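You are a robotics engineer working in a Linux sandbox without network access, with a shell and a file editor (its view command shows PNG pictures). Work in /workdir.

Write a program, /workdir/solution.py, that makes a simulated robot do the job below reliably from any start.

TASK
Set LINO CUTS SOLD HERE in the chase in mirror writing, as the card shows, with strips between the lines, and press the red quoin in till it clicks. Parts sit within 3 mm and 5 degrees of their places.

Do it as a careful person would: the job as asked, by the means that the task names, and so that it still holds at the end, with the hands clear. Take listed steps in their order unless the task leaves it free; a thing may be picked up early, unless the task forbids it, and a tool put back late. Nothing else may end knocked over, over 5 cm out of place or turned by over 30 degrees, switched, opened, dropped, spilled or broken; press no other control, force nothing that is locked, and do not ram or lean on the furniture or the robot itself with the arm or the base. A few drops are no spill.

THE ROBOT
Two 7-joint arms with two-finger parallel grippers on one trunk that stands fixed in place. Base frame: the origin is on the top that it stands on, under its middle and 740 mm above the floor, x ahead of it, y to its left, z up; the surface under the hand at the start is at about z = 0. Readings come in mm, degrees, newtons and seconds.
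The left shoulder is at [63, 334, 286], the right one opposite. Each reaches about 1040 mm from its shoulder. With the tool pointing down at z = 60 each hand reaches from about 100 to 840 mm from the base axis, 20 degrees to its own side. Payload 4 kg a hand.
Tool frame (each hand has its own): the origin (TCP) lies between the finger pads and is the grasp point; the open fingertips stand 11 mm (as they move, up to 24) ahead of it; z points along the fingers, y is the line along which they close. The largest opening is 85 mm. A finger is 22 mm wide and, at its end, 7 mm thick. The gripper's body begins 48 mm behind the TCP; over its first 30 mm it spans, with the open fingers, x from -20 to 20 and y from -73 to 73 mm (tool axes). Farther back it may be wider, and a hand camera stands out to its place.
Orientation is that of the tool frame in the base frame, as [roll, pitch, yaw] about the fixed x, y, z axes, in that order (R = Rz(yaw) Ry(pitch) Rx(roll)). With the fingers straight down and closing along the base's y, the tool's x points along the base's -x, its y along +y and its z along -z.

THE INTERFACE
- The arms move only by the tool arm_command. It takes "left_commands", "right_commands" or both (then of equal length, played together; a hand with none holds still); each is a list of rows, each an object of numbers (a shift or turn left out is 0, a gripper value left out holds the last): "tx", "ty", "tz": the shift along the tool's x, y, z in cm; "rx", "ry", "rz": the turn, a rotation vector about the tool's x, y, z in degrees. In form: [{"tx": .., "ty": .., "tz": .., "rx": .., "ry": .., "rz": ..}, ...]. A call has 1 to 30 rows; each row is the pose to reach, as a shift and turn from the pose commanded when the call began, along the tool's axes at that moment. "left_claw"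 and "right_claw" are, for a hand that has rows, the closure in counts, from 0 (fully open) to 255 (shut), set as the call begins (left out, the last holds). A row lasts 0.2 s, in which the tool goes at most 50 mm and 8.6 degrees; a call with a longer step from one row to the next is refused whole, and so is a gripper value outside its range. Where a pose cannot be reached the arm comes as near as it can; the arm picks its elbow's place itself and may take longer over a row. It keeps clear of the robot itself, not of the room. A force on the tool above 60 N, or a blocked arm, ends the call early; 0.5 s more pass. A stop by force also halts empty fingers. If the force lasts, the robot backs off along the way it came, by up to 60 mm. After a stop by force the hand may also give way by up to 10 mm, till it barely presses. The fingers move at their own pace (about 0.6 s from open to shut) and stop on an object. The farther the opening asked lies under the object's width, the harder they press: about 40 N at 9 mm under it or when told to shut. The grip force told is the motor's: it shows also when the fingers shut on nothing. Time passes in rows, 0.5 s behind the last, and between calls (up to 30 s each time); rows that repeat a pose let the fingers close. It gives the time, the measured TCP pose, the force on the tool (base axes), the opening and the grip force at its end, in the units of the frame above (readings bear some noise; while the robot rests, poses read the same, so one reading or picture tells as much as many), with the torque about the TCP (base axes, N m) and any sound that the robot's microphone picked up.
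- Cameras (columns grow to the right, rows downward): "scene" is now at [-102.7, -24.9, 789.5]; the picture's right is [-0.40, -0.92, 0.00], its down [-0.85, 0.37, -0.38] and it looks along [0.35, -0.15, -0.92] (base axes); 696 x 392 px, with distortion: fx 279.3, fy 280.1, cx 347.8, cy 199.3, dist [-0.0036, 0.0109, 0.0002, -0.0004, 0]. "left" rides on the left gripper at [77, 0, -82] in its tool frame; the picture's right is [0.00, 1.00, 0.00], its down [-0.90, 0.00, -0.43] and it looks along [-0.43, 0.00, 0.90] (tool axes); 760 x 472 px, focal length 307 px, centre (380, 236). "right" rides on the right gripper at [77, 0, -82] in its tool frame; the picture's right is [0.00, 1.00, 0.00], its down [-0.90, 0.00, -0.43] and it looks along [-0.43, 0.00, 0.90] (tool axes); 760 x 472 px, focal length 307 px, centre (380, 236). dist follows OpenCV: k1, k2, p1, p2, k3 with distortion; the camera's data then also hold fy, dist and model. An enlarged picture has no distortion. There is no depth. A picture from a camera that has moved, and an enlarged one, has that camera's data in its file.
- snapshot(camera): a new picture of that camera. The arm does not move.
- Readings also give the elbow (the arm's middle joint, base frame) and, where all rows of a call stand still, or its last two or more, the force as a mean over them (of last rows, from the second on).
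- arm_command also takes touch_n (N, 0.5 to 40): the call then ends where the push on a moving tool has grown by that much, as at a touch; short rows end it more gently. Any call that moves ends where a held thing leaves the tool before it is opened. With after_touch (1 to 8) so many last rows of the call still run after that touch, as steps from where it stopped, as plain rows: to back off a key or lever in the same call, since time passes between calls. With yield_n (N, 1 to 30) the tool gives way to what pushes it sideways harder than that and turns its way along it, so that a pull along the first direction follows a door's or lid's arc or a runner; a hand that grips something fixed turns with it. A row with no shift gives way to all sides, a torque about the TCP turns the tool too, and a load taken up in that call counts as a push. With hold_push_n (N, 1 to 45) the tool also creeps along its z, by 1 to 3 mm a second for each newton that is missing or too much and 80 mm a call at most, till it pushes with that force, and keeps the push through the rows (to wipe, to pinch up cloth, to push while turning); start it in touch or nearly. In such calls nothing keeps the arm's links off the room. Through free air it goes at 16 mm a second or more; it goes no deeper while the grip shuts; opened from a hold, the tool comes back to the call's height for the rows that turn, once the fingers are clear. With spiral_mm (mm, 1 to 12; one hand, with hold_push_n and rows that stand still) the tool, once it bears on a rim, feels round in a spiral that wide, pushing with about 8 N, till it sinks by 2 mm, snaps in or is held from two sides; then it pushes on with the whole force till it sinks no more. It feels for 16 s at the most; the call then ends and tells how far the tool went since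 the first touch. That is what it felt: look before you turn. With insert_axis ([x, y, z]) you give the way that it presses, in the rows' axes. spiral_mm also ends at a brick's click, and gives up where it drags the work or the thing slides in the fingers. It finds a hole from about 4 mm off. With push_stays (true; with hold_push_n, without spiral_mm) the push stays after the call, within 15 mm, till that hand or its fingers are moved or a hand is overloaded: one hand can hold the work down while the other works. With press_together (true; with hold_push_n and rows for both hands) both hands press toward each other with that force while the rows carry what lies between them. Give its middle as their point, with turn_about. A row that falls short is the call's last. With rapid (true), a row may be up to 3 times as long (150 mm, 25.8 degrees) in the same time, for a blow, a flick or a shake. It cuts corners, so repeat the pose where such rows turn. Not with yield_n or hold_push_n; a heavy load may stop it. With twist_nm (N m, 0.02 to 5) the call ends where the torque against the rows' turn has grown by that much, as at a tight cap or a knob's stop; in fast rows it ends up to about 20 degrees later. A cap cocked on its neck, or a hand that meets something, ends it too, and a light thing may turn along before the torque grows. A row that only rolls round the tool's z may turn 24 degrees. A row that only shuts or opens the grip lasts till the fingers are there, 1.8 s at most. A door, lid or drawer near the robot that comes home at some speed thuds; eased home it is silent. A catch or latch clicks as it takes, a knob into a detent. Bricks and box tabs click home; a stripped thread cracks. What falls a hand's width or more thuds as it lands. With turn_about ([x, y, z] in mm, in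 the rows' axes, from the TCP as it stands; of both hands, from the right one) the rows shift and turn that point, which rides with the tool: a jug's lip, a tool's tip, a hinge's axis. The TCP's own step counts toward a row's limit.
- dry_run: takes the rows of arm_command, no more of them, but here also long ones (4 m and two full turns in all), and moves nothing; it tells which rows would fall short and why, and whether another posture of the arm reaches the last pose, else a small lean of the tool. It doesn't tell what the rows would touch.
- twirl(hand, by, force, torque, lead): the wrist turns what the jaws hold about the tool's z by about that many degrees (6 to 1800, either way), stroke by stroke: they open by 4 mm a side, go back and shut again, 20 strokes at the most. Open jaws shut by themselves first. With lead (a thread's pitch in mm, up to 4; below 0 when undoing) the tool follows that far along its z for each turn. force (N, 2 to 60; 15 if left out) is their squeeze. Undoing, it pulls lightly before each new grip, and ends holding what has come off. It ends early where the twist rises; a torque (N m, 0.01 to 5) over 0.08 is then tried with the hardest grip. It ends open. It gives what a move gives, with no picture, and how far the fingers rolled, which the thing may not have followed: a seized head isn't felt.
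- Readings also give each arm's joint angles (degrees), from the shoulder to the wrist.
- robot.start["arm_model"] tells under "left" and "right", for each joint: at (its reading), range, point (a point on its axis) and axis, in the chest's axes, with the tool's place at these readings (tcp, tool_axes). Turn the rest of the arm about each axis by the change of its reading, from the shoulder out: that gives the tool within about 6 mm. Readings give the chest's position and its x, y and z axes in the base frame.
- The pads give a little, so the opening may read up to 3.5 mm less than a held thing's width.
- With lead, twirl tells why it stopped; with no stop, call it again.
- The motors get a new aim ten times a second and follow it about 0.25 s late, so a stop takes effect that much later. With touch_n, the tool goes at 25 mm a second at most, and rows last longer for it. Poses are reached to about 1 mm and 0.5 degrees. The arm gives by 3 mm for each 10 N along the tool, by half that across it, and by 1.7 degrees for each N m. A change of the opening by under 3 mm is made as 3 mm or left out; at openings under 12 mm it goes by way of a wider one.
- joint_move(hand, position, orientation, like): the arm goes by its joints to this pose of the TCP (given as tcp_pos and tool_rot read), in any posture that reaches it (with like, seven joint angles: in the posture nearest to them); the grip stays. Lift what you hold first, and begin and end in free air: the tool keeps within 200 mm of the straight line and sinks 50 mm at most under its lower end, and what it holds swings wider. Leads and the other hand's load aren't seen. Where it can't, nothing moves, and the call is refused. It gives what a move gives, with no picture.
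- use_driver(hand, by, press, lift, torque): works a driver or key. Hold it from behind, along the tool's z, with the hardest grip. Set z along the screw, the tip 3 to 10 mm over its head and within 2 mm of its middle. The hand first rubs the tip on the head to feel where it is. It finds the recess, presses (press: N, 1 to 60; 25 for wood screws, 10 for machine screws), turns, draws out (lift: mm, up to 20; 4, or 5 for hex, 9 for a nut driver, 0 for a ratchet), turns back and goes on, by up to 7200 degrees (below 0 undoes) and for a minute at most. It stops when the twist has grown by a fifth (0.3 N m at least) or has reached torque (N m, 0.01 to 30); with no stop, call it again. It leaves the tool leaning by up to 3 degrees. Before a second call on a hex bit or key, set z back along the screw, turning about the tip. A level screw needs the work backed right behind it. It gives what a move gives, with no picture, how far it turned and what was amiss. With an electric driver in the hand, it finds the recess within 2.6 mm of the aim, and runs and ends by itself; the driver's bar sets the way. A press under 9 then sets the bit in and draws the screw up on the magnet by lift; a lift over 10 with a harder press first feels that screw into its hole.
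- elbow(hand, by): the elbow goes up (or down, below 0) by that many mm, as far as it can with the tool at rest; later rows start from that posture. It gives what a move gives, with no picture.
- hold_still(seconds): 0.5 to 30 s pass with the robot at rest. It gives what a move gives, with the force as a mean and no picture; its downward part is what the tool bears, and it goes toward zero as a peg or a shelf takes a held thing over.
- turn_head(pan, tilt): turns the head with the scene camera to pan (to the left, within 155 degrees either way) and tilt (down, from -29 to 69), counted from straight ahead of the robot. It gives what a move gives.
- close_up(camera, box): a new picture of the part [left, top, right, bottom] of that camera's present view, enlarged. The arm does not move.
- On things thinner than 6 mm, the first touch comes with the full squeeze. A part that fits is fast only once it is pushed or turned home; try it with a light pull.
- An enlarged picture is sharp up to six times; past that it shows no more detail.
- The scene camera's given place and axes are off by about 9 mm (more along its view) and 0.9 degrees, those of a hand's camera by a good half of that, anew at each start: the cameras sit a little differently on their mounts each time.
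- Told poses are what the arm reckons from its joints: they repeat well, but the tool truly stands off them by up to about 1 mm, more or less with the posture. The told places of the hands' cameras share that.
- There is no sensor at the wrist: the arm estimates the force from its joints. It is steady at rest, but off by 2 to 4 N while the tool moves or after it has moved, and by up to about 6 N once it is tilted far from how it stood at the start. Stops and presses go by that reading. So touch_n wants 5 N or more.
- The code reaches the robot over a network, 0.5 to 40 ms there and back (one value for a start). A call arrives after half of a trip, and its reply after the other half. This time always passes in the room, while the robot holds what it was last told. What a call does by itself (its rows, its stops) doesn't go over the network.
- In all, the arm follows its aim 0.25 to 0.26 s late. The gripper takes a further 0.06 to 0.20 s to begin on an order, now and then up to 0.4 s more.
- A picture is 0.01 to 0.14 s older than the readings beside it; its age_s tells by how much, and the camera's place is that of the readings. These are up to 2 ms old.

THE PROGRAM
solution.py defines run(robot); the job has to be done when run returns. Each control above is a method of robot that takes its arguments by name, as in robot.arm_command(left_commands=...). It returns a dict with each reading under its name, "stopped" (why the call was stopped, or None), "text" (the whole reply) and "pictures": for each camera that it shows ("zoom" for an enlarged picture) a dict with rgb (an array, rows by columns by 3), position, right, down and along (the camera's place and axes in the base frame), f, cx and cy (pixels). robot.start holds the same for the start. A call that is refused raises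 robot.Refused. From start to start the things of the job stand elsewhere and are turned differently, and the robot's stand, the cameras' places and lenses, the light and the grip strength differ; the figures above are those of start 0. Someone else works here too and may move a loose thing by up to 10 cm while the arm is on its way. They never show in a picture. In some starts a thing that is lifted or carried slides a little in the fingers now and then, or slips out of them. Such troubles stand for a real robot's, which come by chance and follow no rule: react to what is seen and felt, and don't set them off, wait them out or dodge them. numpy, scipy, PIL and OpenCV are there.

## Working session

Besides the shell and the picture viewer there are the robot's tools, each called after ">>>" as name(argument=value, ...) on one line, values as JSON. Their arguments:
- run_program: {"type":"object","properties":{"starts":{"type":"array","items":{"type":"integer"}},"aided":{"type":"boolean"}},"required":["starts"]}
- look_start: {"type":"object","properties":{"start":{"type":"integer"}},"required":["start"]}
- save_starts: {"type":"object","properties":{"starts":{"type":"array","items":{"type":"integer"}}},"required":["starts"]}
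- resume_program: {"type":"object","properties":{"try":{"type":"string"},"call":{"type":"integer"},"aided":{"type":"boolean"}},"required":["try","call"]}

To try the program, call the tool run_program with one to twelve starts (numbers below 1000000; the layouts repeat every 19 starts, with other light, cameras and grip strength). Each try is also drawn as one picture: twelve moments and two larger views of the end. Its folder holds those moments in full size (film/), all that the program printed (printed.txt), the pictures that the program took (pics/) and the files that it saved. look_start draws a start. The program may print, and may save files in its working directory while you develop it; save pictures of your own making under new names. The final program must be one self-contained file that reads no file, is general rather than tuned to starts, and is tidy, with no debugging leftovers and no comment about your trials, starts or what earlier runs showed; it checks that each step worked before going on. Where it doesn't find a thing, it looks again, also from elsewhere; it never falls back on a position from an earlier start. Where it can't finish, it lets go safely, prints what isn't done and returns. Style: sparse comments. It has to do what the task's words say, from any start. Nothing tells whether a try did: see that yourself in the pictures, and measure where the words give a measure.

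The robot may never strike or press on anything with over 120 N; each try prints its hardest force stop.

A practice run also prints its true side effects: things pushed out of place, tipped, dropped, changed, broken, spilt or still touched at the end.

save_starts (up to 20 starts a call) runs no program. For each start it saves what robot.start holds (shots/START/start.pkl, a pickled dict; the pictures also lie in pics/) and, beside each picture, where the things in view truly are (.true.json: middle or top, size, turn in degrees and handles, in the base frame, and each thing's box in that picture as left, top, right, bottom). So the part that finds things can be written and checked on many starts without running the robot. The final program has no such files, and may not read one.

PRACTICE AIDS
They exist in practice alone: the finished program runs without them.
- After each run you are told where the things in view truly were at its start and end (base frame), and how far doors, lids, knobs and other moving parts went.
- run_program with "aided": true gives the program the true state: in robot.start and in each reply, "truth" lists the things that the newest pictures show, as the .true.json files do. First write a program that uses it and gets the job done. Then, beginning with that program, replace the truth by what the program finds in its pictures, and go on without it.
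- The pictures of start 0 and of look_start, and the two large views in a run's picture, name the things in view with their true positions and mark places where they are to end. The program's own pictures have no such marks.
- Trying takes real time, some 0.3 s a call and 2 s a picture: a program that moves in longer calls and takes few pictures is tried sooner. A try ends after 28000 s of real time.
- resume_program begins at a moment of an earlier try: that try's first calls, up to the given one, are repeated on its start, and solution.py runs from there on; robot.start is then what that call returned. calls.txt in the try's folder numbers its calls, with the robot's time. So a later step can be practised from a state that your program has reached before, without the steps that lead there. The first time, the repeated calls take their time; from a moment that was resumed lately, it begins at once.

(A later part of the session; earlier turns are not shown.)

```bash
cd /workdir; sed -n 1,340p dev/src/f_job.py
```

```text
# ---------------------------------------------------------------- the job

class Job:
    def __init__(self, robot):
        self.robot, self.room = robot, Room()
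        self.left, self.right = self.arms = [Arm(robot, side, self.room) for side in ("left", "right")]
        self.left.other, self.right.other = self.right, self.left
        self.scene, self.active = Camera(robot, "scene", self.room), self.left
        self.slots, self.unclear, self.vain, self.failed, self.restarts = layout(), [], [], [], 0
        # A picture that shows too little may also make the sums on it fail.
        self.mishaps = Trouble, robot.Refused, ValueError, cv2.error

    # -- finding things

    def see_board(self, camera, view, name):
        pose, score = find_board(view, name)
        if name == "card" and 0.2 < score < 0.75:
            pose, score = find_board(camera.enlarge(apply(pose, (0, 60, 100)), view.grain(pose[:3, 3]) / 1.2), name)
        if score > dict(card=0.45, sheet=0.58)[name]:
            self.room.boards[name] = pose

    def map_room(self):
        room, view = self.room, self.scene.look()
        for name in BOARDS:
            self.see_board(self.scene, view, name)
        if room.boards:
            room.wall, room.outline = find_wall(view, room.boards), table_outline(view)
        return view

    def get_bearings(self):
        room = self.room
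        for pan, tilt in ((0, 62), (-30, 55), (30, 55), (0, 45)):
            self.robot.turn_head(pan=pan, tilt=tilt)
            view = self.map_room()
            room.chase = find_chase(view) if room.chase is None else room.chase
            if room.chase is not None and "sheet" in room.boards:
                break
        else:
            raise Trouble("the chase and the instruction sheet were not both found")
        for arm in self.arms:
            arm.get_clear()
            arm.at_rest = arm.bulk()
        for arm in self.arms:
            arm.park()
        self.map_room()
        self.calibrate_cameras()
        self.find_card()

    def calibrate_cameras(self):
        """Finds how the cameras truly sit, with the chase as the gauge; it must not move meanwhile."""
        room = self.room
        self.find_chase_again()
        before = find_chase(self.scene.enlarge(room.chase[:3, 3], 1.6), room.chase)
        for arm in self.arms:
            arm.calibrated = room.off_wall(SHOULDER[arm.side]) > 250 and self.calibrate_hand(arm)
        if not any(arm.calibrated for arm in self.arms):
            raise Trouble("neither hand's camera gets a steady view of the chase")
        self.clear_hands()
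        view = self.scene.enlarge(room.chase[:3, 3], 1.6)
        after = find_chase(view, room.chase)
        if after is not None:
            if before is not None and apart(before, after) > 6:
                raise Trouble("the chase was moved while it was measured")
            self.scene.fix = calibrate([view], [after], room.chase)[0]
            self.map_room()

    def find_card(self):
        sheet = self.room.boards["sheet"]
        for arm, x in product(self.arms[::-1], (330, 220)):
            if "card" not in self.room.boards:
                self.use(arm)
                if arm.face(apply(sheet, (x, -20, 60)), 420, yaw_of(sheet) + 90):
                    self.see_board(arm.camera, arm.camera.look(), "card")

    def calibrate_hand(self, arm):
        """Corrects a hand's camera from views of the empty chase from all sides; whether they agree."""
        self.use(arm)
        offset = self.room.chase[:3, 3] - SHOULDER[arm.side]
        outward, views, seen = np.degrees(np.arctan2(offset[1], offset[0])), [], []
        for turn, distance in ((50, 260), (120, 190), (180, 310), (240, 190), (310, 240)):
            if arm.face(self.room.chase[:3, 3], distance, outward + turn):
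                view = arm.camera.look()
                chase = find_chase(view, self.room.chase)
                if chase is not None:
                    views.append(view), seen.append(chase)
                    self.room.chase = chase
        if len(views) < 3:
            return False
        fix, chase, misfit = calibrate(views, seen)
        if misfit < 0.6:
            arm.camera.fix, self.room.chase = fix, chase
        return misfit < 0.6

    def find_chase_again(self):
        self.clear_hands()
        chase = find_chase(self.scene.look(), None, self.room.filled_to())
        self.room.chase = self.room.chase if chase is None else chase

    def plausible(self, point):
        """Whether a point is on the table, within an arm's length, and not one that was surveyed in vain."""
        return (self.room.on_table(point, 8)
                and any(np.linalg.norm(point - shoulder) < 1090 for shoulder in SHOULDER.values())
                and all(np.linalg.norm(point - other) > 30 for other in self.vain))

    def accounted(self, name, point):
        """Whether a spot of colour belongs to a known part; a strip's fringe may pass for wood."""
        return any(part.distance(point) < (11 if colour_of(part.kind) == name else 5 if part.stands_on_table() else -99)
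                   for part in self.room.loose)

    def refresh(self, view):
        """Finds anew the known parts that a view shows from near by; those that it found."""
        room = self.room
        room.loose = [part for part in room.loose if view.from_above(part.middle(), 2, 2.5)["table"].mean() < 0.6]
        near = [part for part in room.loose if view.grain(part.middle()) < 1.1 and view.shows(part.middle())[0]]
        return [part for part in near if part.sure and find_again(view, part)]

    def identify_stray(self, view, name, point):
        """The missing part that lies at a spot, tipped over or on the chase; or None."""
        room, kinds = self.room, tuple(kind for kind in self.missing() if colour_of(kind) == name)
        if not 0 < len(kinds) < 3:
            return None
        quoin = Part("quoin", room.chase @ self.slots[-1].pose)
        if name == "quoin" and quoin.distance(point) < 11:
            return quoin if len(self.remaining()) == 1 and sits_at(view, name, quoin.pose) else None
        part = identify(view, kinds, point, BED) if on_chase(room.chase, point) else None
        if part:
            return Part(part.kind, part.pose, room.lies_level(part))
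        _, share, pose, kind = lyings([view], kinds, point, room.floors(point))[0]
        return Part(kind, pose, sure=False) if share > 0.4 else None

    def survey(self, part):
        """Makes sure how a tipped or stray part lies, with views from above and from three sides."""
        point, views = part.middle(), []
        arm = self.face(point, 190)
        if arm:
            views, yaw = [arm.camera.look()], state_of(arm.aim)[3]
            views += [arm.camera.look() for turn in (0, 120, 240) if arm.face(point, 190, yaw + turn, 33)]
        self.room.loose.remove(part)
        kinds = [kind for kind in self.missing() if colour_of(kind) == colour_of(part.kind)]
        found = views and kinds and locate(views, kinds, point)
        if found:
            self.room.loose.append(found)
        else:
            self.vain.append(point)

    def look_around(self, camera):
        """Brings the list of loose parts up to date with all that a camera shows."""
        room, view = self.room, camera.look()
        self.refresh(view)
        closes, doubtful = [], []
        for name, point in spots(view, (room.outline.min(0), room.outline.max(0)), room.chase):
            wanted = self.plausible(point) and (name != "quoin" or name in self.missing())
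            if not wanted or view.grain(point) > (2 if camera.arm else 5.5) or self.accounted(name, point):
                continue
            ring = point + (35 if name == "wood" else 70) * np.array([(1, 0, 0), (-1, 0, 0), (0, 1, 0), (0, -1, 0)])
            close = next((close for close in closes if close.shows(ring).all()), None)
            if close is None:
                close = camera.enlarge(point, view.grain(point) / 0.7)
                closes.append(close)
            part = None if on_chase(room.chase, point) else identify(close, kinds_of(name), point)
            if part and not on_chase(room.chase, part.outline(), -2).any():
                room.loose = [other for other in room.loose if apart(other.pose, part.pose) > 14] + [part]
            doubtful.append((name, point, close))
        self.unclear = []
        for name, point, close in doubtful:
            if not self.accounted(name, point):
                part = self.identify_stray(close, name, point)
                room.loose += [part] if part else []
                self.unclear += [] if part else [point]

    def balance(self):
        """For each kind, how many more parts are needed than are known."""
        counts = Counter(slot.kind for slot in self.remaining())
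        counts.subtract(part.kind for part in self.room.loose)
        return counts

    def missing(self):
        return list(+self.balance())

    def surplus(self):
        """The loose parts of which there seem to be too many, so that one may have been misread."""
        return [part for part in self.room.loose if self.balance()[part.kind] < 0]

    def face(self, point, distance):
        """The arm that has brought its camera over a point, or None."""
        for arm in sorted(self.arms, key=lambda arm: abs(np.linalg.norm(point - SHOULDER[arm.side]) - 500)
                          + 400 * (not arm.calibrated) + 80 * (arm is not self.active)):
            self.use(arm)
            if arm.face(point, distance):
                return arm
        return None

    def hiding_places(self):
        """Places on the table that the scene camera does not see, those near the chase first."""
        bare, points = table_map(self.scene.look())
        hidden = points[::8, ::8][cv2.blur(bare.astype(np.float32), (9, 9))[::8, ::8] < 0.3]
        hidden = [point for point in hidden if self.plausible(point) and self.room.off_wall(point) > 150]
        return sorted(hidden, key=lambda point: np.linalg.norm(point - self.room.chase[:3, 3]))

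    def search(self):
        """Looks for the missing parts, first with the scene camera and then with the hands."""
        self.clear_hands()
        self.look_around(self.scene)
        places, visited = self.unclear + self.hiding_places() if self.missing() else [], []
        while self.missing():
            left = [point for point in [part.middle() for part in self.surplus()] + places
                    if all(np.linalg.norm(point - other) > 110 for other in visited)]
            if not left:
                return self.start_over(f"no {self.missing()[0]} was found")
            visited.append(left[0])
            arm = self.face(left[0], 260)
            if arm:
                doubted = [part for part in self.surplus() if part.distance(left[0]) < 110]
                self.room.loose = [part for part in self.room.loose if part not in doubted]
                self.look_around(arm.camera)

    def start_over(self, reason):
        """Forgets all that is known of the loose parts, unless that has not helped before."""
        self.restarts += 1
        if self.restarts > 2:
            raise Lost(reason)
        self.room.loose, self.vain, self.room.doubt = [], [], DOUBT

    # -- handling parts

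    def use(self, arm):
        arm.other.park()
        self.active = arm

    def clear_hands(self):
        self.active.park()
        self.active.other.park()

    def slot_plans(self, part, slot, shift=(0, 0, 0)):
        """(cost, arm, grip, flip) for each way to hold a part in its slot, leaning only if the slot needs it."""
        place, plans = frame(*shift) @ self.room.chase @ frame(slot.x, slot.y - slot.setback, BED), []
        for lean in (0, 6, 12, 18):
            flips, grips = zip(*setting_grips(part, lean))
            goals = [place @ frame(yaw=flip) for flip in flips]
            for arm in (arm for arm in self.arms if arm.calibrated):
                costs = strain(arm, grips, goals, self.room.chase, 6) + 12 * (arm is not self.active)
                plans += [(cost + grip.cost + self.penalty(arm, grip, goal), arm, grip, flip)
                          for cost, grip, flip, goal in zip(costs, grips, flips, goals) if np.isfinite(cost)]
            if plans:
                break
        return plans

    def in_reach(self, slot, shift=(0, 0, 0)):
        return bool(self.slot_plans(Part(slot.kind, frame()), slot, shift))

    def setting_plans(self, part, slot):
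        """Those of the slot's plans with which the part can be taken from where it lies."""
        plans, ready = [], part.sure and self.room.lies_level(part)
        for arm, group in groupby(self.slot_plans(part, slot) if ready else [], lambda plan: plan[1]):
            costs, _, grips, flips = zip(*group)
            costs += strain(arm, grips, [part.pose] * len(grips), part)
            plans += [(cost + self.penalty(arm, grip, part.pose), arm, grip, flip)
                      for cost, grip, flip in zip(costs, grips, flips) if np.isfinite(cost)]
        return plans

    def fetching_plans(self, part, turns):
        """(cost, arm, grip, stance) for each way to take a part and lay it down so that it needs so many more turns."""
        keen, plans = self.room.doubt < DOUBT, []
        grips = turning_grips(part, keen) if part.turns_needed() else fetching_grips(part)
        for arm in self.arms:
            for cost, grip in zip(strain(arm, grips, [part.pose] * len(grips), part), grips):
                if np.isfinite(cost):
                    cost += grip.cost + self.penalty(arm, grip, part.pose) + 150 * (not arm.calibrated)
                    plans += [(cost + slant(lying.pose @ grip.pose @ DOWN) / 2, arm, grip, lying.pose)
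                              for lying in landings(grip) if lying.turns_needed() == turns]
        return plans

    def penalty(self, arm, grip, pose):
        """Ways to hold a part at a pose that are like those that have failed there are tried last."""
        tool = pose @ grip.pose
        return sum(60 for side, failed in self.failed if side == arm.side and apart(failed, tool) < 15
                   and np.linalg.norm(untwist(relative(failed, tool))[3:]) < 15)

    def free_places(self, kind):
        """Bare places on the table with room for such a part, those near the chase first."""
        bare, points = table_map(self.scene.look())
        room, needed = cv2.distanceTransform(bare, cv2.DIST_L2, 5)[::5, ::5] * 5, 50 if kind in WIDTH else 75
        places = [point for point in points[::5, ::5][room > needed]
                  if all(part.distance(point) > needed for part in self.room.loose)]
        return sorted(places, key=lambda point: np.linalg.norm(point - self.room.chase[:3, 3]))[:200:2]

    def prospects(self, part):
        """How hard it is to take the next step with a part that lies so."""
        slot = next((slot for slot in self.remaining() if slot.kind == part.kind), None)
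        if part.turns_needed():
            plans = self.fetching_plans(part, part.turns_needed() - 1)
        else:
            plans = self.setting_plans(part, slot) if slot else [[0]]
        return min((plan[0] for plan in plans), default=np.inf)

    def resting_places(self, arm, grip, lying, places):
        """(cost, pose) for some poses on the table to which this grip can bring its part."""
        poses = [frame(*place, yaw) @ lying for place in places for yaw in range(0, 360, 30)]
        costs = strain(arm, [grip] * len(poses), poses, grip.part) + np.arange(len(poses)) // 12
        found = []
        for index in [index for index in np.argsort(costs) if np.isfinite(costs[index])][:120:2]:
            onward = min(self.prospects(settled(grip.part.kind, poses[index])), NO_WAY)
            found.append((costs[index] + onward, poses[index]))
            if sum(cost < NO_WAY for cost, _ in found) > 7:
                break
        return found

    def fetch(self, parts):
        """Stands one of the parts up, or shifts it to where an arm can go on with it; whether there is a way."""
        self.clear_hands()
        places = self.free_places(parts[0].kind)
        for turns in range(3):
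            plans = [plan for part in parts for plan in self.fetching_plans(part, turns)]
            for _, arm, grip, lying in sorted(plans, key=lambda plan: plan[0])[:12]:
                found = [(cost, pose) for cost, pose in self.resting_places(arm, grip, lying, places) if cost < NO_WAY]
                if found:
                    if self.approach(arm, grip):
                        self.pick(arm, grip)
                        self.put_down(arm, found)
                    return True
        return False

    def prepare_slide(self, tools, shifts, opening, beside, spare=0):
        """Brings a hand over one of the tool poses, from which it can make one of the shifts: (pose, shift) or None."""
        arms, up = sorted(self.arms, key=lambda arm: apart(tools[0], frame(*SHOULDER[arm.side]))), frame(z=HOVER / 2)
        for shift in shifts:
            stops = up, frame(), frame(*shift / 2), frame(*shift), frame(*shift[:2], HOVER)
            for arm in arms:
                gaps = np.min([arm.room_at(stop @ tools, hand_shape(opening), beside) for stop in stops], (0, 1))
                if gaps.max() > spare:
                    tool = tools[np.minimum(gaps, 12).argmax()]
                    self.use(arm)
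                    arm.grip(opening)
                    arm.travel(up @ tool)
                    return tool, shift
        return None

    def drag(self, part):
```

```bash
cd /workdir; sed -n 341,660p dev/src/f_job.py; cat dev/debug.py
```

```text
        """Draws a part out of a tight place with the shut fingertips on its top; whether there is a way."""
        tools, shifts = dragging_tools(part), self.room.ways_out(part)
        plan = next(filter(None, (self.prepare_slide(tools, shifts, 0, part, spare) for spare in (9, 6, 3, 0))), None)
        if plan:
            arm, (tool, shift) = self.active, plan
            self.room.loose.remove(part)
            if arm.follow(arm.line([frame(z=-11) @ tool], 2), touch_n=6):
                pressed = frame(z=-2) @ arm.aim
                arm.follow(arm.line([pressed, frame(*shift) @ pressed], 3), touch_n=25)
            arm.park()
        return bool(plan)

    def shift_chase(self):
        """Slides the chase to where the hands reach all the places that are left in it; whether there is a way."""
        room, slots = self.room, self.remaining()
        shifts = (shift for shift in room.chase_shifts() if all(self.in_reach(slot, shift) for slot in slots))
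        plan = self.prepare_slide(room.chase @ rim_tools(room.filled_to()), shifts, 24, room.chase)
        if plan:
            arm, (tool, shift) = self.active, plan
            if arm.follow(arm.line([tool], 3), touch_n=8):
                raise Trouble("the fingers met something on their way down to the chase")
            arm.grip(0)
            arm.follow(arm.line([frame(*shift) @ tool], 3), touch_n=25)
            arm.let_go(24 - arm.gap)
            room.chase = frame(*(arm.tool - tool)[:2, 3]) @ room.chase
            self.take_stock()
        return bool(plan)

    def make_room(self, slot):
        """For a slot that no hand reaches: goes nearer to what stands around, or shifts the chase."""
        room = self.room
        if room.doubt < DOUBT and self.shift_chase():
            room.doubt = DOUBT
        elif room.doubt > 1:
            room.doubt -= 4.5
        else:
            raise Lost(f"no hand reaches the place of the {slot.kind}")

    def bring_near(self, parts):
        """Fetches one of the parts; if all are hemmed in, shifts a neighbour, goes nearer to the boards or drags it."""
        room = self.room
        for part in parts:
            if not part.sure:
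                return self.survey(part)
        if self.fetch(parts):
            return
        neighbours = [other for other in room.loose if other.sure and other not in parts
                      and any(apart(other.pose, part.pose) < 90 for part in parts)]
        if any(self.fetch([other]) for other in neighbours):
            return
        if room.doubt > 0:
            room.doubt -= 4.5
        elif any(self.drag(part) for part in parts if not on_chase(room.chase, part.middle())):
            room.doubt = DOUBT
        else:
            self.start_over(f"no hand can get at the {parts[0].kind}")

    def approach(self, arm, grip):
        """Brings the open hand over a part and looks; whether the grip can be made as planned."""
        part, planned = grip.part, grip.part.pose
        self.use(arm)
        self.failed.append((arm.side, planned @ grip.pose))
        arm.travel(grip.tools(planned)[-1], grip.opening)
        view = arm.camera.look()
        found = part in self.refresh(view)
        hidden = part in self.room.loose and part.stands_on_table() and not view.unscreened(part.outline()).all()
        if not found and not hidden:
            self.room.loose = [other for other in self.room.loose if other is not part]
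            self.look_around(arm.camera)
            return False
        self.failed.pop()
        shift, turn = np.linalg.norm(untwist(relative(planned, part.pose)).reshape(2, 3), axis=1)
        if shift > 20 or turn > 10:
            return False
        return min(gap.min() for gap in arm.room_at(grip.tools(part.pose), hand_shape(grip.opening), part)) > -1

    def pick(self, arm, grip):
        part = grip.part
        low, _, high = grip.tools(part.pose)
        self.failed.append((arm.side, low))
        self.room.loose.remove(part)
        stopped = arm.glide(arm.line([frame(z=-HOVER / 3) @ high], 12)) or arm.follow(arm.line([low], 4.5), touch_n=8)
        if stopped:
            raise Trouble(f"the fingers met something on their way down to the {part.kind}")
        arm.grip(max(grip.width - 12, 0))
        if not -5 < arm.gap - grip.width < 8:
            arm.let_go(grip.opening - arm.gap)
            raise Trouble(f"the fingers did not close squarely on the {part.kind}")
        arm.held, arm.seen = Part(part.kind, relative(arm.tool, part.pose)), None
        self.failed.pop()

    def put_down(self, arm, places):
        held = arm.held
        arm.rise(HOVER)
        goals = [frame(z=HOVER) @ pose @ np.linalg.inv(held.pose) for _, pose in places]
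        if not places or not arm.travel_to_best(goals, [cost for cost, _ in places]):
            raise Trouble(f"there is no way to put the {held.kind} down")
        low = frame(z=-HOVER) @ arm.aim
        arm.follow(arm.line([frame(z=12) @ low], 10))
        arm.follow(arm.line([low], 2), touch_n=6)
        reached = min((pose for _, pose in places), key=lambda pose: abs(pose - low @ held.pose).sum())
        self.room.loose.append(settled(held.kind, reached))
        arm.let_go(12)
        if abs(arm.aim[2, 1]) > 0.5:
            # One finger is under the part and would lift it again.
            arm.follow(arm.line([arm.aim @ frame(z=-14)], 3))
        arm.rise()

    def see_chase(self, view, slot):
        """Finds the chase anew, most truly at the slot; a fit that lets it tilt counts only if it is far better."""
        edges = chase_edges(self.room.filled_to())
        roughs = view.fit(edges, self.room.chase, (6, 3)), view.fit(edges, self.room.chase, (6, 4, 3), TILTING)
        level, tilted = (view.fit(edges, rough, (2, 1.2), (5, 5, 0.3, 0.3, 0.3, 3)) for rough, _ in roughs)
        chase, share = tilted if tilted[1] > level[1] + 0.15 else level
        ends, _, _, visible = view.edge_points(edges[edges[:, 3] != 0], chase, 1.2)
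        if share < 0.42 or len(ends) < 0.6 * visible.sum():
            raise Trouble("the chase is not where it was")
        self.room.chase = frame(*apply(chase, (slot.x, slot.y, RIM))[:2], 0, yaw_of(chase)) @ frame(-slot.x, -slot.y)
        return self.room.chase

    def place(self, arm, slot, flip):
        def tool(pose):
            return self.room.chase @ pose @ frame(yaw=flip) @ np.linalg.inv(arm.held.pose)

        arm.see_held()
        arm.rise(HOVER)
        arm.travel(tool(frame(slot.x - 3, slot.y - slot.setback - 3, HOVER)))
        self.failed.append((arm.side, arm.aim))
        self.see_chase(arm.camera.look(), slot)
        arm.see_held()
        first, *tools = [tool(pose) for pose in slot.way_in()]
        arm.follow(arm.line([first], 8))
        for force in (12, 18, 24):
            stopped = arm.follow(arm.line(tools, 2.5), touch_n=force)
            now, goal = (apply(pose, arm.held.pose[:3, 3]) for pose in (arm.tool, tools[-1]))
            if now[2] < BED + 2.3 or slot.kind != "strip" and (not stopped or now[2] < BED + 5):
                self.failed.pop()
                arm.let_go(8)
                return arm.rise(HOVER)
            if now[2] > RIM - 1.2:
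                break
            # It has entered but rubs, and the hand has given way; or a strip's free end has caught on the rim.
            shift = now - goal + 2 * (slot.kind == "strip") * self.room.chase[:3, 0]
            tools = [frame(*shift) @ tools[-1], frame(*shift[:2]) @ tools[-1]]
        raise Trouble(f"the {slot.kind} met something on its way in")

    def push_strip(self, arm, slot, setback):
        """Slides the strip up to the line with the thin ends of the shut fingers, and draws them well back."""
        def tips(back, z=BED + 7):
            return arm.tips_at(apply(self.room.chase, (0, slot.y - 15 - back, z)))

        arm.follow(arm.line([tips(setback + 7, 34)], 6), 0)
        stopped = arm.follow(arm.line([tips(setback + 7), tips(6)], 4), touch_n=10)
        if not stopped:
            arm.follow(arm.line([tips(-2)], 1), touch_n=8)
        away = frame(*-9 * self.room.chase[:3, 1]) @ arm.aim
        arm.follow(arm.line([away], 4) + [away] + arm.line([frame(z=HOVER) @ away], 10, away), touch_n=25)

    def press_quoin(self, arm, slot):
        """Presses on the quoin's knob with the shut fingers, harder each time, until it clicks and stays in."""
        top = arm.tips_at(apply(self.room.chase @ slot.pose, (0, 0, KNOB[2])))
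        for _ in range(3):
            arm.follow(arm.line([frame(z=16) @ top], 6) + [frame(z=16) @ top] * 3, 0)
            arm.follow(arm.line([top], 1.5), touch_n=6)
            for force in (18, 27, 36, 45, 45):
                arm.follow([arm.aim] * 12, hold_push_n=force, insert_axis=(-arm.aim[2, :3]).tolist())
                if self.room.locked:
                    break
            # The arm has given under the push, which is eased off slowly.
            arm.follow(arm.line([frame(z=force / 2 + 3) @ arm.aim], force / 30))
            arm.rise()
            if self.room.locked:
                return
        raise Trouble("the quoin does not click in")

    def misplaced(self, arm, slots):
        """The slots whose part is not seen in place, neither from here nor from two other sides."""
        for turn in (None, 60, -120):
            middle = apply(self.room.chase, np.mean([slot.pose[:3, 3] for slot in slots], axis=0))
            if turn is None or arm.face(middle, 210, state_of(arm.aim)[3] + turn):
                view = arm.camera.look()
                slots = [slot for slot in slots if not sits_at(view, slot.kind, self.see_chase(view, slot) @ slot.pose)]
            if not slots:
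                break
        return slots

    def finish(self, arm, slot, setback):
        """Pushes a strip or the quoin home, and checks that the part sits in its place."""
        if slot.kind == "quoin":
            self.press_quoin(arm, slot)
        for _ in range(3 if slot.kind == "strip" else 1):
            over = arm.aim
            if slot.kind == "strip":
                self.push_strip(arm, slot, setback)
            if not self.misplaced(arm, [slot]):
                return self.room.done.append(slot)
            arm.travel(frame(z=15) @ over)
        raise Trouble(f"the {slot.kind} does not sit in its place")

    def lies_ready(self, part, slot):
        """Whether a part lies in its place, or in the chase so that it only has to be pushed home."""
        place = relative(self.room.chase @ slot.pose, part.pose)
        (x, y, z), turn = place[:3, 3], abs(yaw_of(place))
        turn = min(turn, 180 - turn) if slot.kind in SYMMETRIC else turn
        leeway, most_turn = (2.5, 4.5) if slot.kind in WIDTH else (4.5, 11)
        behind = slot.y + INNER[1] - 32 if slot.kind == "strip" else leeway
        return (part.kind == slot.kind and max(turn, slant(place)) < most_turn
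                and abs(x) < leeway and -behind < y < leeway and z < leeway + 1.5)

    def finish_in_place(self, part, slot):
        room = self.room
        _, arm, grip, flip = min(self.slot_plans(part, slot), key=lambda plan: plan[0])
        setback = max(slot.y - relative(room.chase, part.pose)[1, 3], 0)
        self.use(arm)
        arm.travel(room.chase @ frame(slot.x, slot.y - setback, HOVER, flip) @ grip.pose)
        self.see_chase(arm.camera.look(), slot)
        room.loose.remove(part)
        self.finish(arm, slot, setback)

    def advance(self, slot):
        """Sets the slot's part, or else takes a step toward it."""
        if self.missing():
            return self.search()
        if not self.in_reach(slot):
            return self.make_room(slot)
        parts = self.room.strays()[:1] or [part for part in self.room.loose if part.kind == slot.kind]
        plans = [plan for part in parts if part.kind == slot.kind for plan in self.setting_plans(part, slot)]
        if self.lies_ready(parts[0], slot) and not (plans and slot.kind in WIDTH):
            return self.finish_in_place(parts[0], slot)
        if not plans:
            return self.bring_near(parts)
        _, arm, grip, flip = min(plans, key=lambda plan: plan[0])
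        if self.approach(arm, grip):
            self.pick(arm, grip)
            self.place(arm, slot, flip)
            self.finish(arm, slot, slot.setback)

    def empty_hand(self):
        arm = self.active
        if arm.held:
            arm.rise(HOVER)
            now = Part(arm.held.kind, arm.tool @ arm.held.pose)
            grip = Grip(now, frame(), arm.width, 7, 0)
            grip.pose, places = np.linalg.inv(arm.held.pose), self.free_places(now.kind)
            options = [self.resting_places(arm, grip, lying.pose, places) for lying in landings(grip)]
            self.put_down(arm, sum(options, []))
        arm.rise()

    def take_stock(self):
        """After a mishap: empties the hand, and finds the chase, what is set in it and the loose parts anew."""
        room = self.room
        self.empty_hand()
        self.find_chase_again()
        self.look_around(self.scene)
        arm = self.face(room.chase[:3, 3], 240)
        if arm and arm.calibrated:
            latest = [slot for slot in room.done if slot.y < room.filled_to() + 20]
            wrong = self.misplaced(arm, latest) if latest else []
            room.done = [slot for slot in room.done if slot not in wrong]
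            room.loose = [part for part in room.loose if part not in room.strays()]
            self.look_around(arm.camera)

    def inspect(self):
        """Looks the locked forme over and takes the hands away."""
        room = self.room
        arm = self.face(room.chase[:3, 3], 240) or self.active
        wrong = self.misplaced(arm, [slot for slot in self.slots if slot.kind != "strip"])
        self.clear_hands()
        if not room.locked:
            room.done.remove(self.slots[-1])
            raise Trouble("the quoin has come loose")
        if wrong:
            room.done = [slot for slot in room.done if slot not in wrong]
            raise Lost("not every part is in its place")

    def remaining(self):
        return [slot for slot in self.slots if slot not in self.room.done]

    def work(self):
        tries, ready, shaken = Counter(), False, False
        while True:
            slot = next(iter(self.remaining()), None)
            tries[slot] += 1 if ready else 6
            if tries[slot] > 30:
                raise Lost("too many tries have failed")
            try:
                if not ready:
                    self.get_bearings()
                    tries.clear()
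                elif shaken:
                    self.take_stock()
                elif slot:
                    self.room.doubt = DOUBT if tries[slot] == 1 else self.room.doubt
                    self.advance(slot)
                else:
                    return self.inspect()
                ready, shaken = True, False
            except self.mishaps as trouble:
                print(f"Trying again: {trouble}.")
                shaken = True

    def give_up(self):
        for step in (self.empty_hand, self.active.lay_down, self.clear_hands):
            with suppress(Lost, *self.mishaps):
                if self.room.wall is not None and self.room.chase is not None:
                    step()


def run(robot):
    job = Job(robot)
    try:
        job.work()
        print("Done: the lines are set and the quoin has clicked in.")
    except Lost as reason:
        job.give_up()
        print(f"Not done: {reason}. Not in place: {', '.join(slot.kind for slot in job.remaining()) or 'nothing'}.")
import time, pickle, traceback
np.set_printoptions(suppress=True, precision=2, linewidth=200)
_LOG = open('log.txt', 'w'); _N = [0]; _T0 = time.time(); _POSES = {}
def log(*a): print(f'[{_N[0]} {time.time()-_T0:.0f}s]', *a, file=_LOG, flush=True)
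class _Robot:
    def __init__(s, r): s.r = r; s.start = r.start; s.Refused = r.Refused; s.truth = r.start.get('truth')
    def __getattr__(s, name):
        def call(**kw):
            _N[0] += 1
            reply = getattr(s.r, name)(**kw)
            if reply.get('truth'): s.truth = reply['truth']
            if name in ('snapshot', 'close_up'): _POSES[_N[0]] = (name, kw, {k: v for k, v in reply.items() if k not in ('pictures', 'text')})
            extra = {k: v for k, v in reply.items() if not k.startswith(('left', 'right', 'chest', 'head', 'stopped in')) and k not in ('text', 'pictures', 'clock', 'truth') and v}
            if name in ('elbow', 'joint_move'): log('   ', name, np.round(reply[kw['hand']+'_joint angles']).astype(int), reply[kw['hand']+'_tcp_pos'], extra or '')
            if name == 'arm_command':
                h = 'left' if 'left_commands' in kw else 'right'
                log('   ', h[0], len(kw[h+'_commands']), {k: v for k, v in kw.items() if 'commands' not in k} or '', reply[h+'_tcp_pos'], reply[h+'_tool_rot'], 'F', reply[h+'_contact_force'], 'gap', reply[h+'_finger_gap'], 'q', np.round(reply[h+'_joint angles']).astype(int), extra or '')
            return reply
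        return call
def _trace(cls, name, show=lambda *a, **k: '', after=lambda r, *a, **k: ''):
    f = getattr(cls, name)
    def g(*a, **k):
        log(name, show(*a, **k))
        r = f(*a, **k)
        t = after(r, *a, **k)
        if t: log(name, '->', t)
        return r
    setattr(cls, name, g)
def _p(pose): return np.r_[pose[:3, 3], yaw_of(pose)].round(1)
def _parts(job): return ' '.join(f'{p.kind}({p.pose[0,3]:.0f},{p.pose[1,3]:.0f},{yaw_of(p.pose):.0f}{'' if p.stands_on_table() else ',z%.0f,s%.0f' % (p.pose[2,3], slant(p.pose))})' for p in job.room.loose)
_trace(Job, 'calibrate_hand', lambda j, a: a.side, lambda r, j, a: f'{a.camera.fix} {_p(j.room.chase)} {r}')
_trace(Job, 'get_bearings', after=lambda r, j: f'scene {j.scene.fix} boards { {k: _p(v) for k, v in j.room.boards.items()} } wall {_p(j.room.wall)}')
_trace(Job, 'look_around', lambda j, c: c.name, lambda r, j, c: f'{len(j.room.loose)} {_parts(j)} unclear {[p[:2].round().tolist() for p in j.unclear]}')
_trace(Job, 'search', lambda j: j.missing())
_trace(Job, 'find_card')
_trace(Job, 'survey', lambda j, p: f'{p.kind} {p.middle()} slant {slant(p.pose):.0f}', lambda r, j, p: f'{j.room.loose[-1].kind} {j.room.loose[-1].middle()} slant {slant(j.room.loose[-1].pose):.0f} z {j.room.loose[-1].pose[:3,2]}' if j.room.loose else 'none')
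_trace(Job, 'fetch', lambda j, p: p[0].kind)
_trace(Job, 'approach', lambda j, a, g: f'{a.side} {g.part.kind} {_p(g.part.pose)} tool {state_of(g.part.pose @ g.pose).round()} open {g.opening}', lambda r, j, a, g: f'{r} {_p(g.part.pose)} slant {slant(g.part.pose):.1f}')
_trace(Job, 'put_down', after=lambda r, j, a, p: f'{_p(j.room.loose[-1].pose)} slant {slant(j.room.loose[-1].pose):.0f}')
_trace(Job, 'take_stock', after=lambda r, j: f'done {len(j.room.done)}')
_trace(Job, 'identify_stray', lambda j, v, n, p: f'{n} {p}', lambda r, *a: r and f'{r.kind} {_p(r.pose)} slant {slant(r.pose):.1f}')
_trace(Job, 'place', lambda j, a, s, *r: s.kind)
_trace(Job, 'empty_hand')
_trace(Job, 'shift_chase', lambda j: f'{_p(j.room.chase)} doubt {j.room.doubt}', lambda r, j: f'{r} {_p(j.room.chase)}')
_trace(Job, 'drag', lambda j, p: f'{p.kind} {p.middle()} doubt {j.room.doubt}', lambda r, *a: str(r))
_fit = View.fit; _SH = []; _FITS = []; _sits = sits_at
def sits_at(view, kind, place):
    _FITS.clear(); r = _sits(view, kind, place); p, s = max(_FITS, key=lambda f: f[1], default=(place, 0)); log('  SET', kind, untwist(relative(place, p))[[0, 1, 5]], round(s, 2), '' if r else 'NO'); return r
def _logged_fit(self, edges, pose, reaches, freedom=LEVEL):
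    r = _fit(self, edges, pose, reaches, freedom); _SH.append(float(r[1]))
    who = traceback.extract_stack(limit=2)[0].name
    if who == 'sits_at' or traceback.extract_stack(limit=3)[0].name == 'sits_at': _FITS.append(r)
    if who in ('see_chase',) and reaches[0] <= 2 and r[1] < 0.68: log('  fit', who, reaches, untwist(relative(pose, r[0])), round(r[1], 2))
    return r
View.fit = _logged_fit
_held = Arm.see_held
def _seen(self):
    before = self.held.pose.copy(); first = self.seen is None
    try: _held(self)
    finally: log('  HELD', 'first' if first else 'later', self.held.kind, untwist(relative(before, self.held.pose)), [round(x, 2) for x in _SH[-(1 if first else 8):]])
Arm.see_held = _seen
_print = print
def print(*a, **k):
    if 'file' not in k: log('PRINT', *a)
    _print(*a, **k)
_run = run
def run(robot):
    try: _run(_Robot(robot))
    finally: pickle.dump(_POSES, open('poses.pkl', 'wb'))
    _print(f'calls {_N[0]}, {time.time()-_T0:.0f} s')
```

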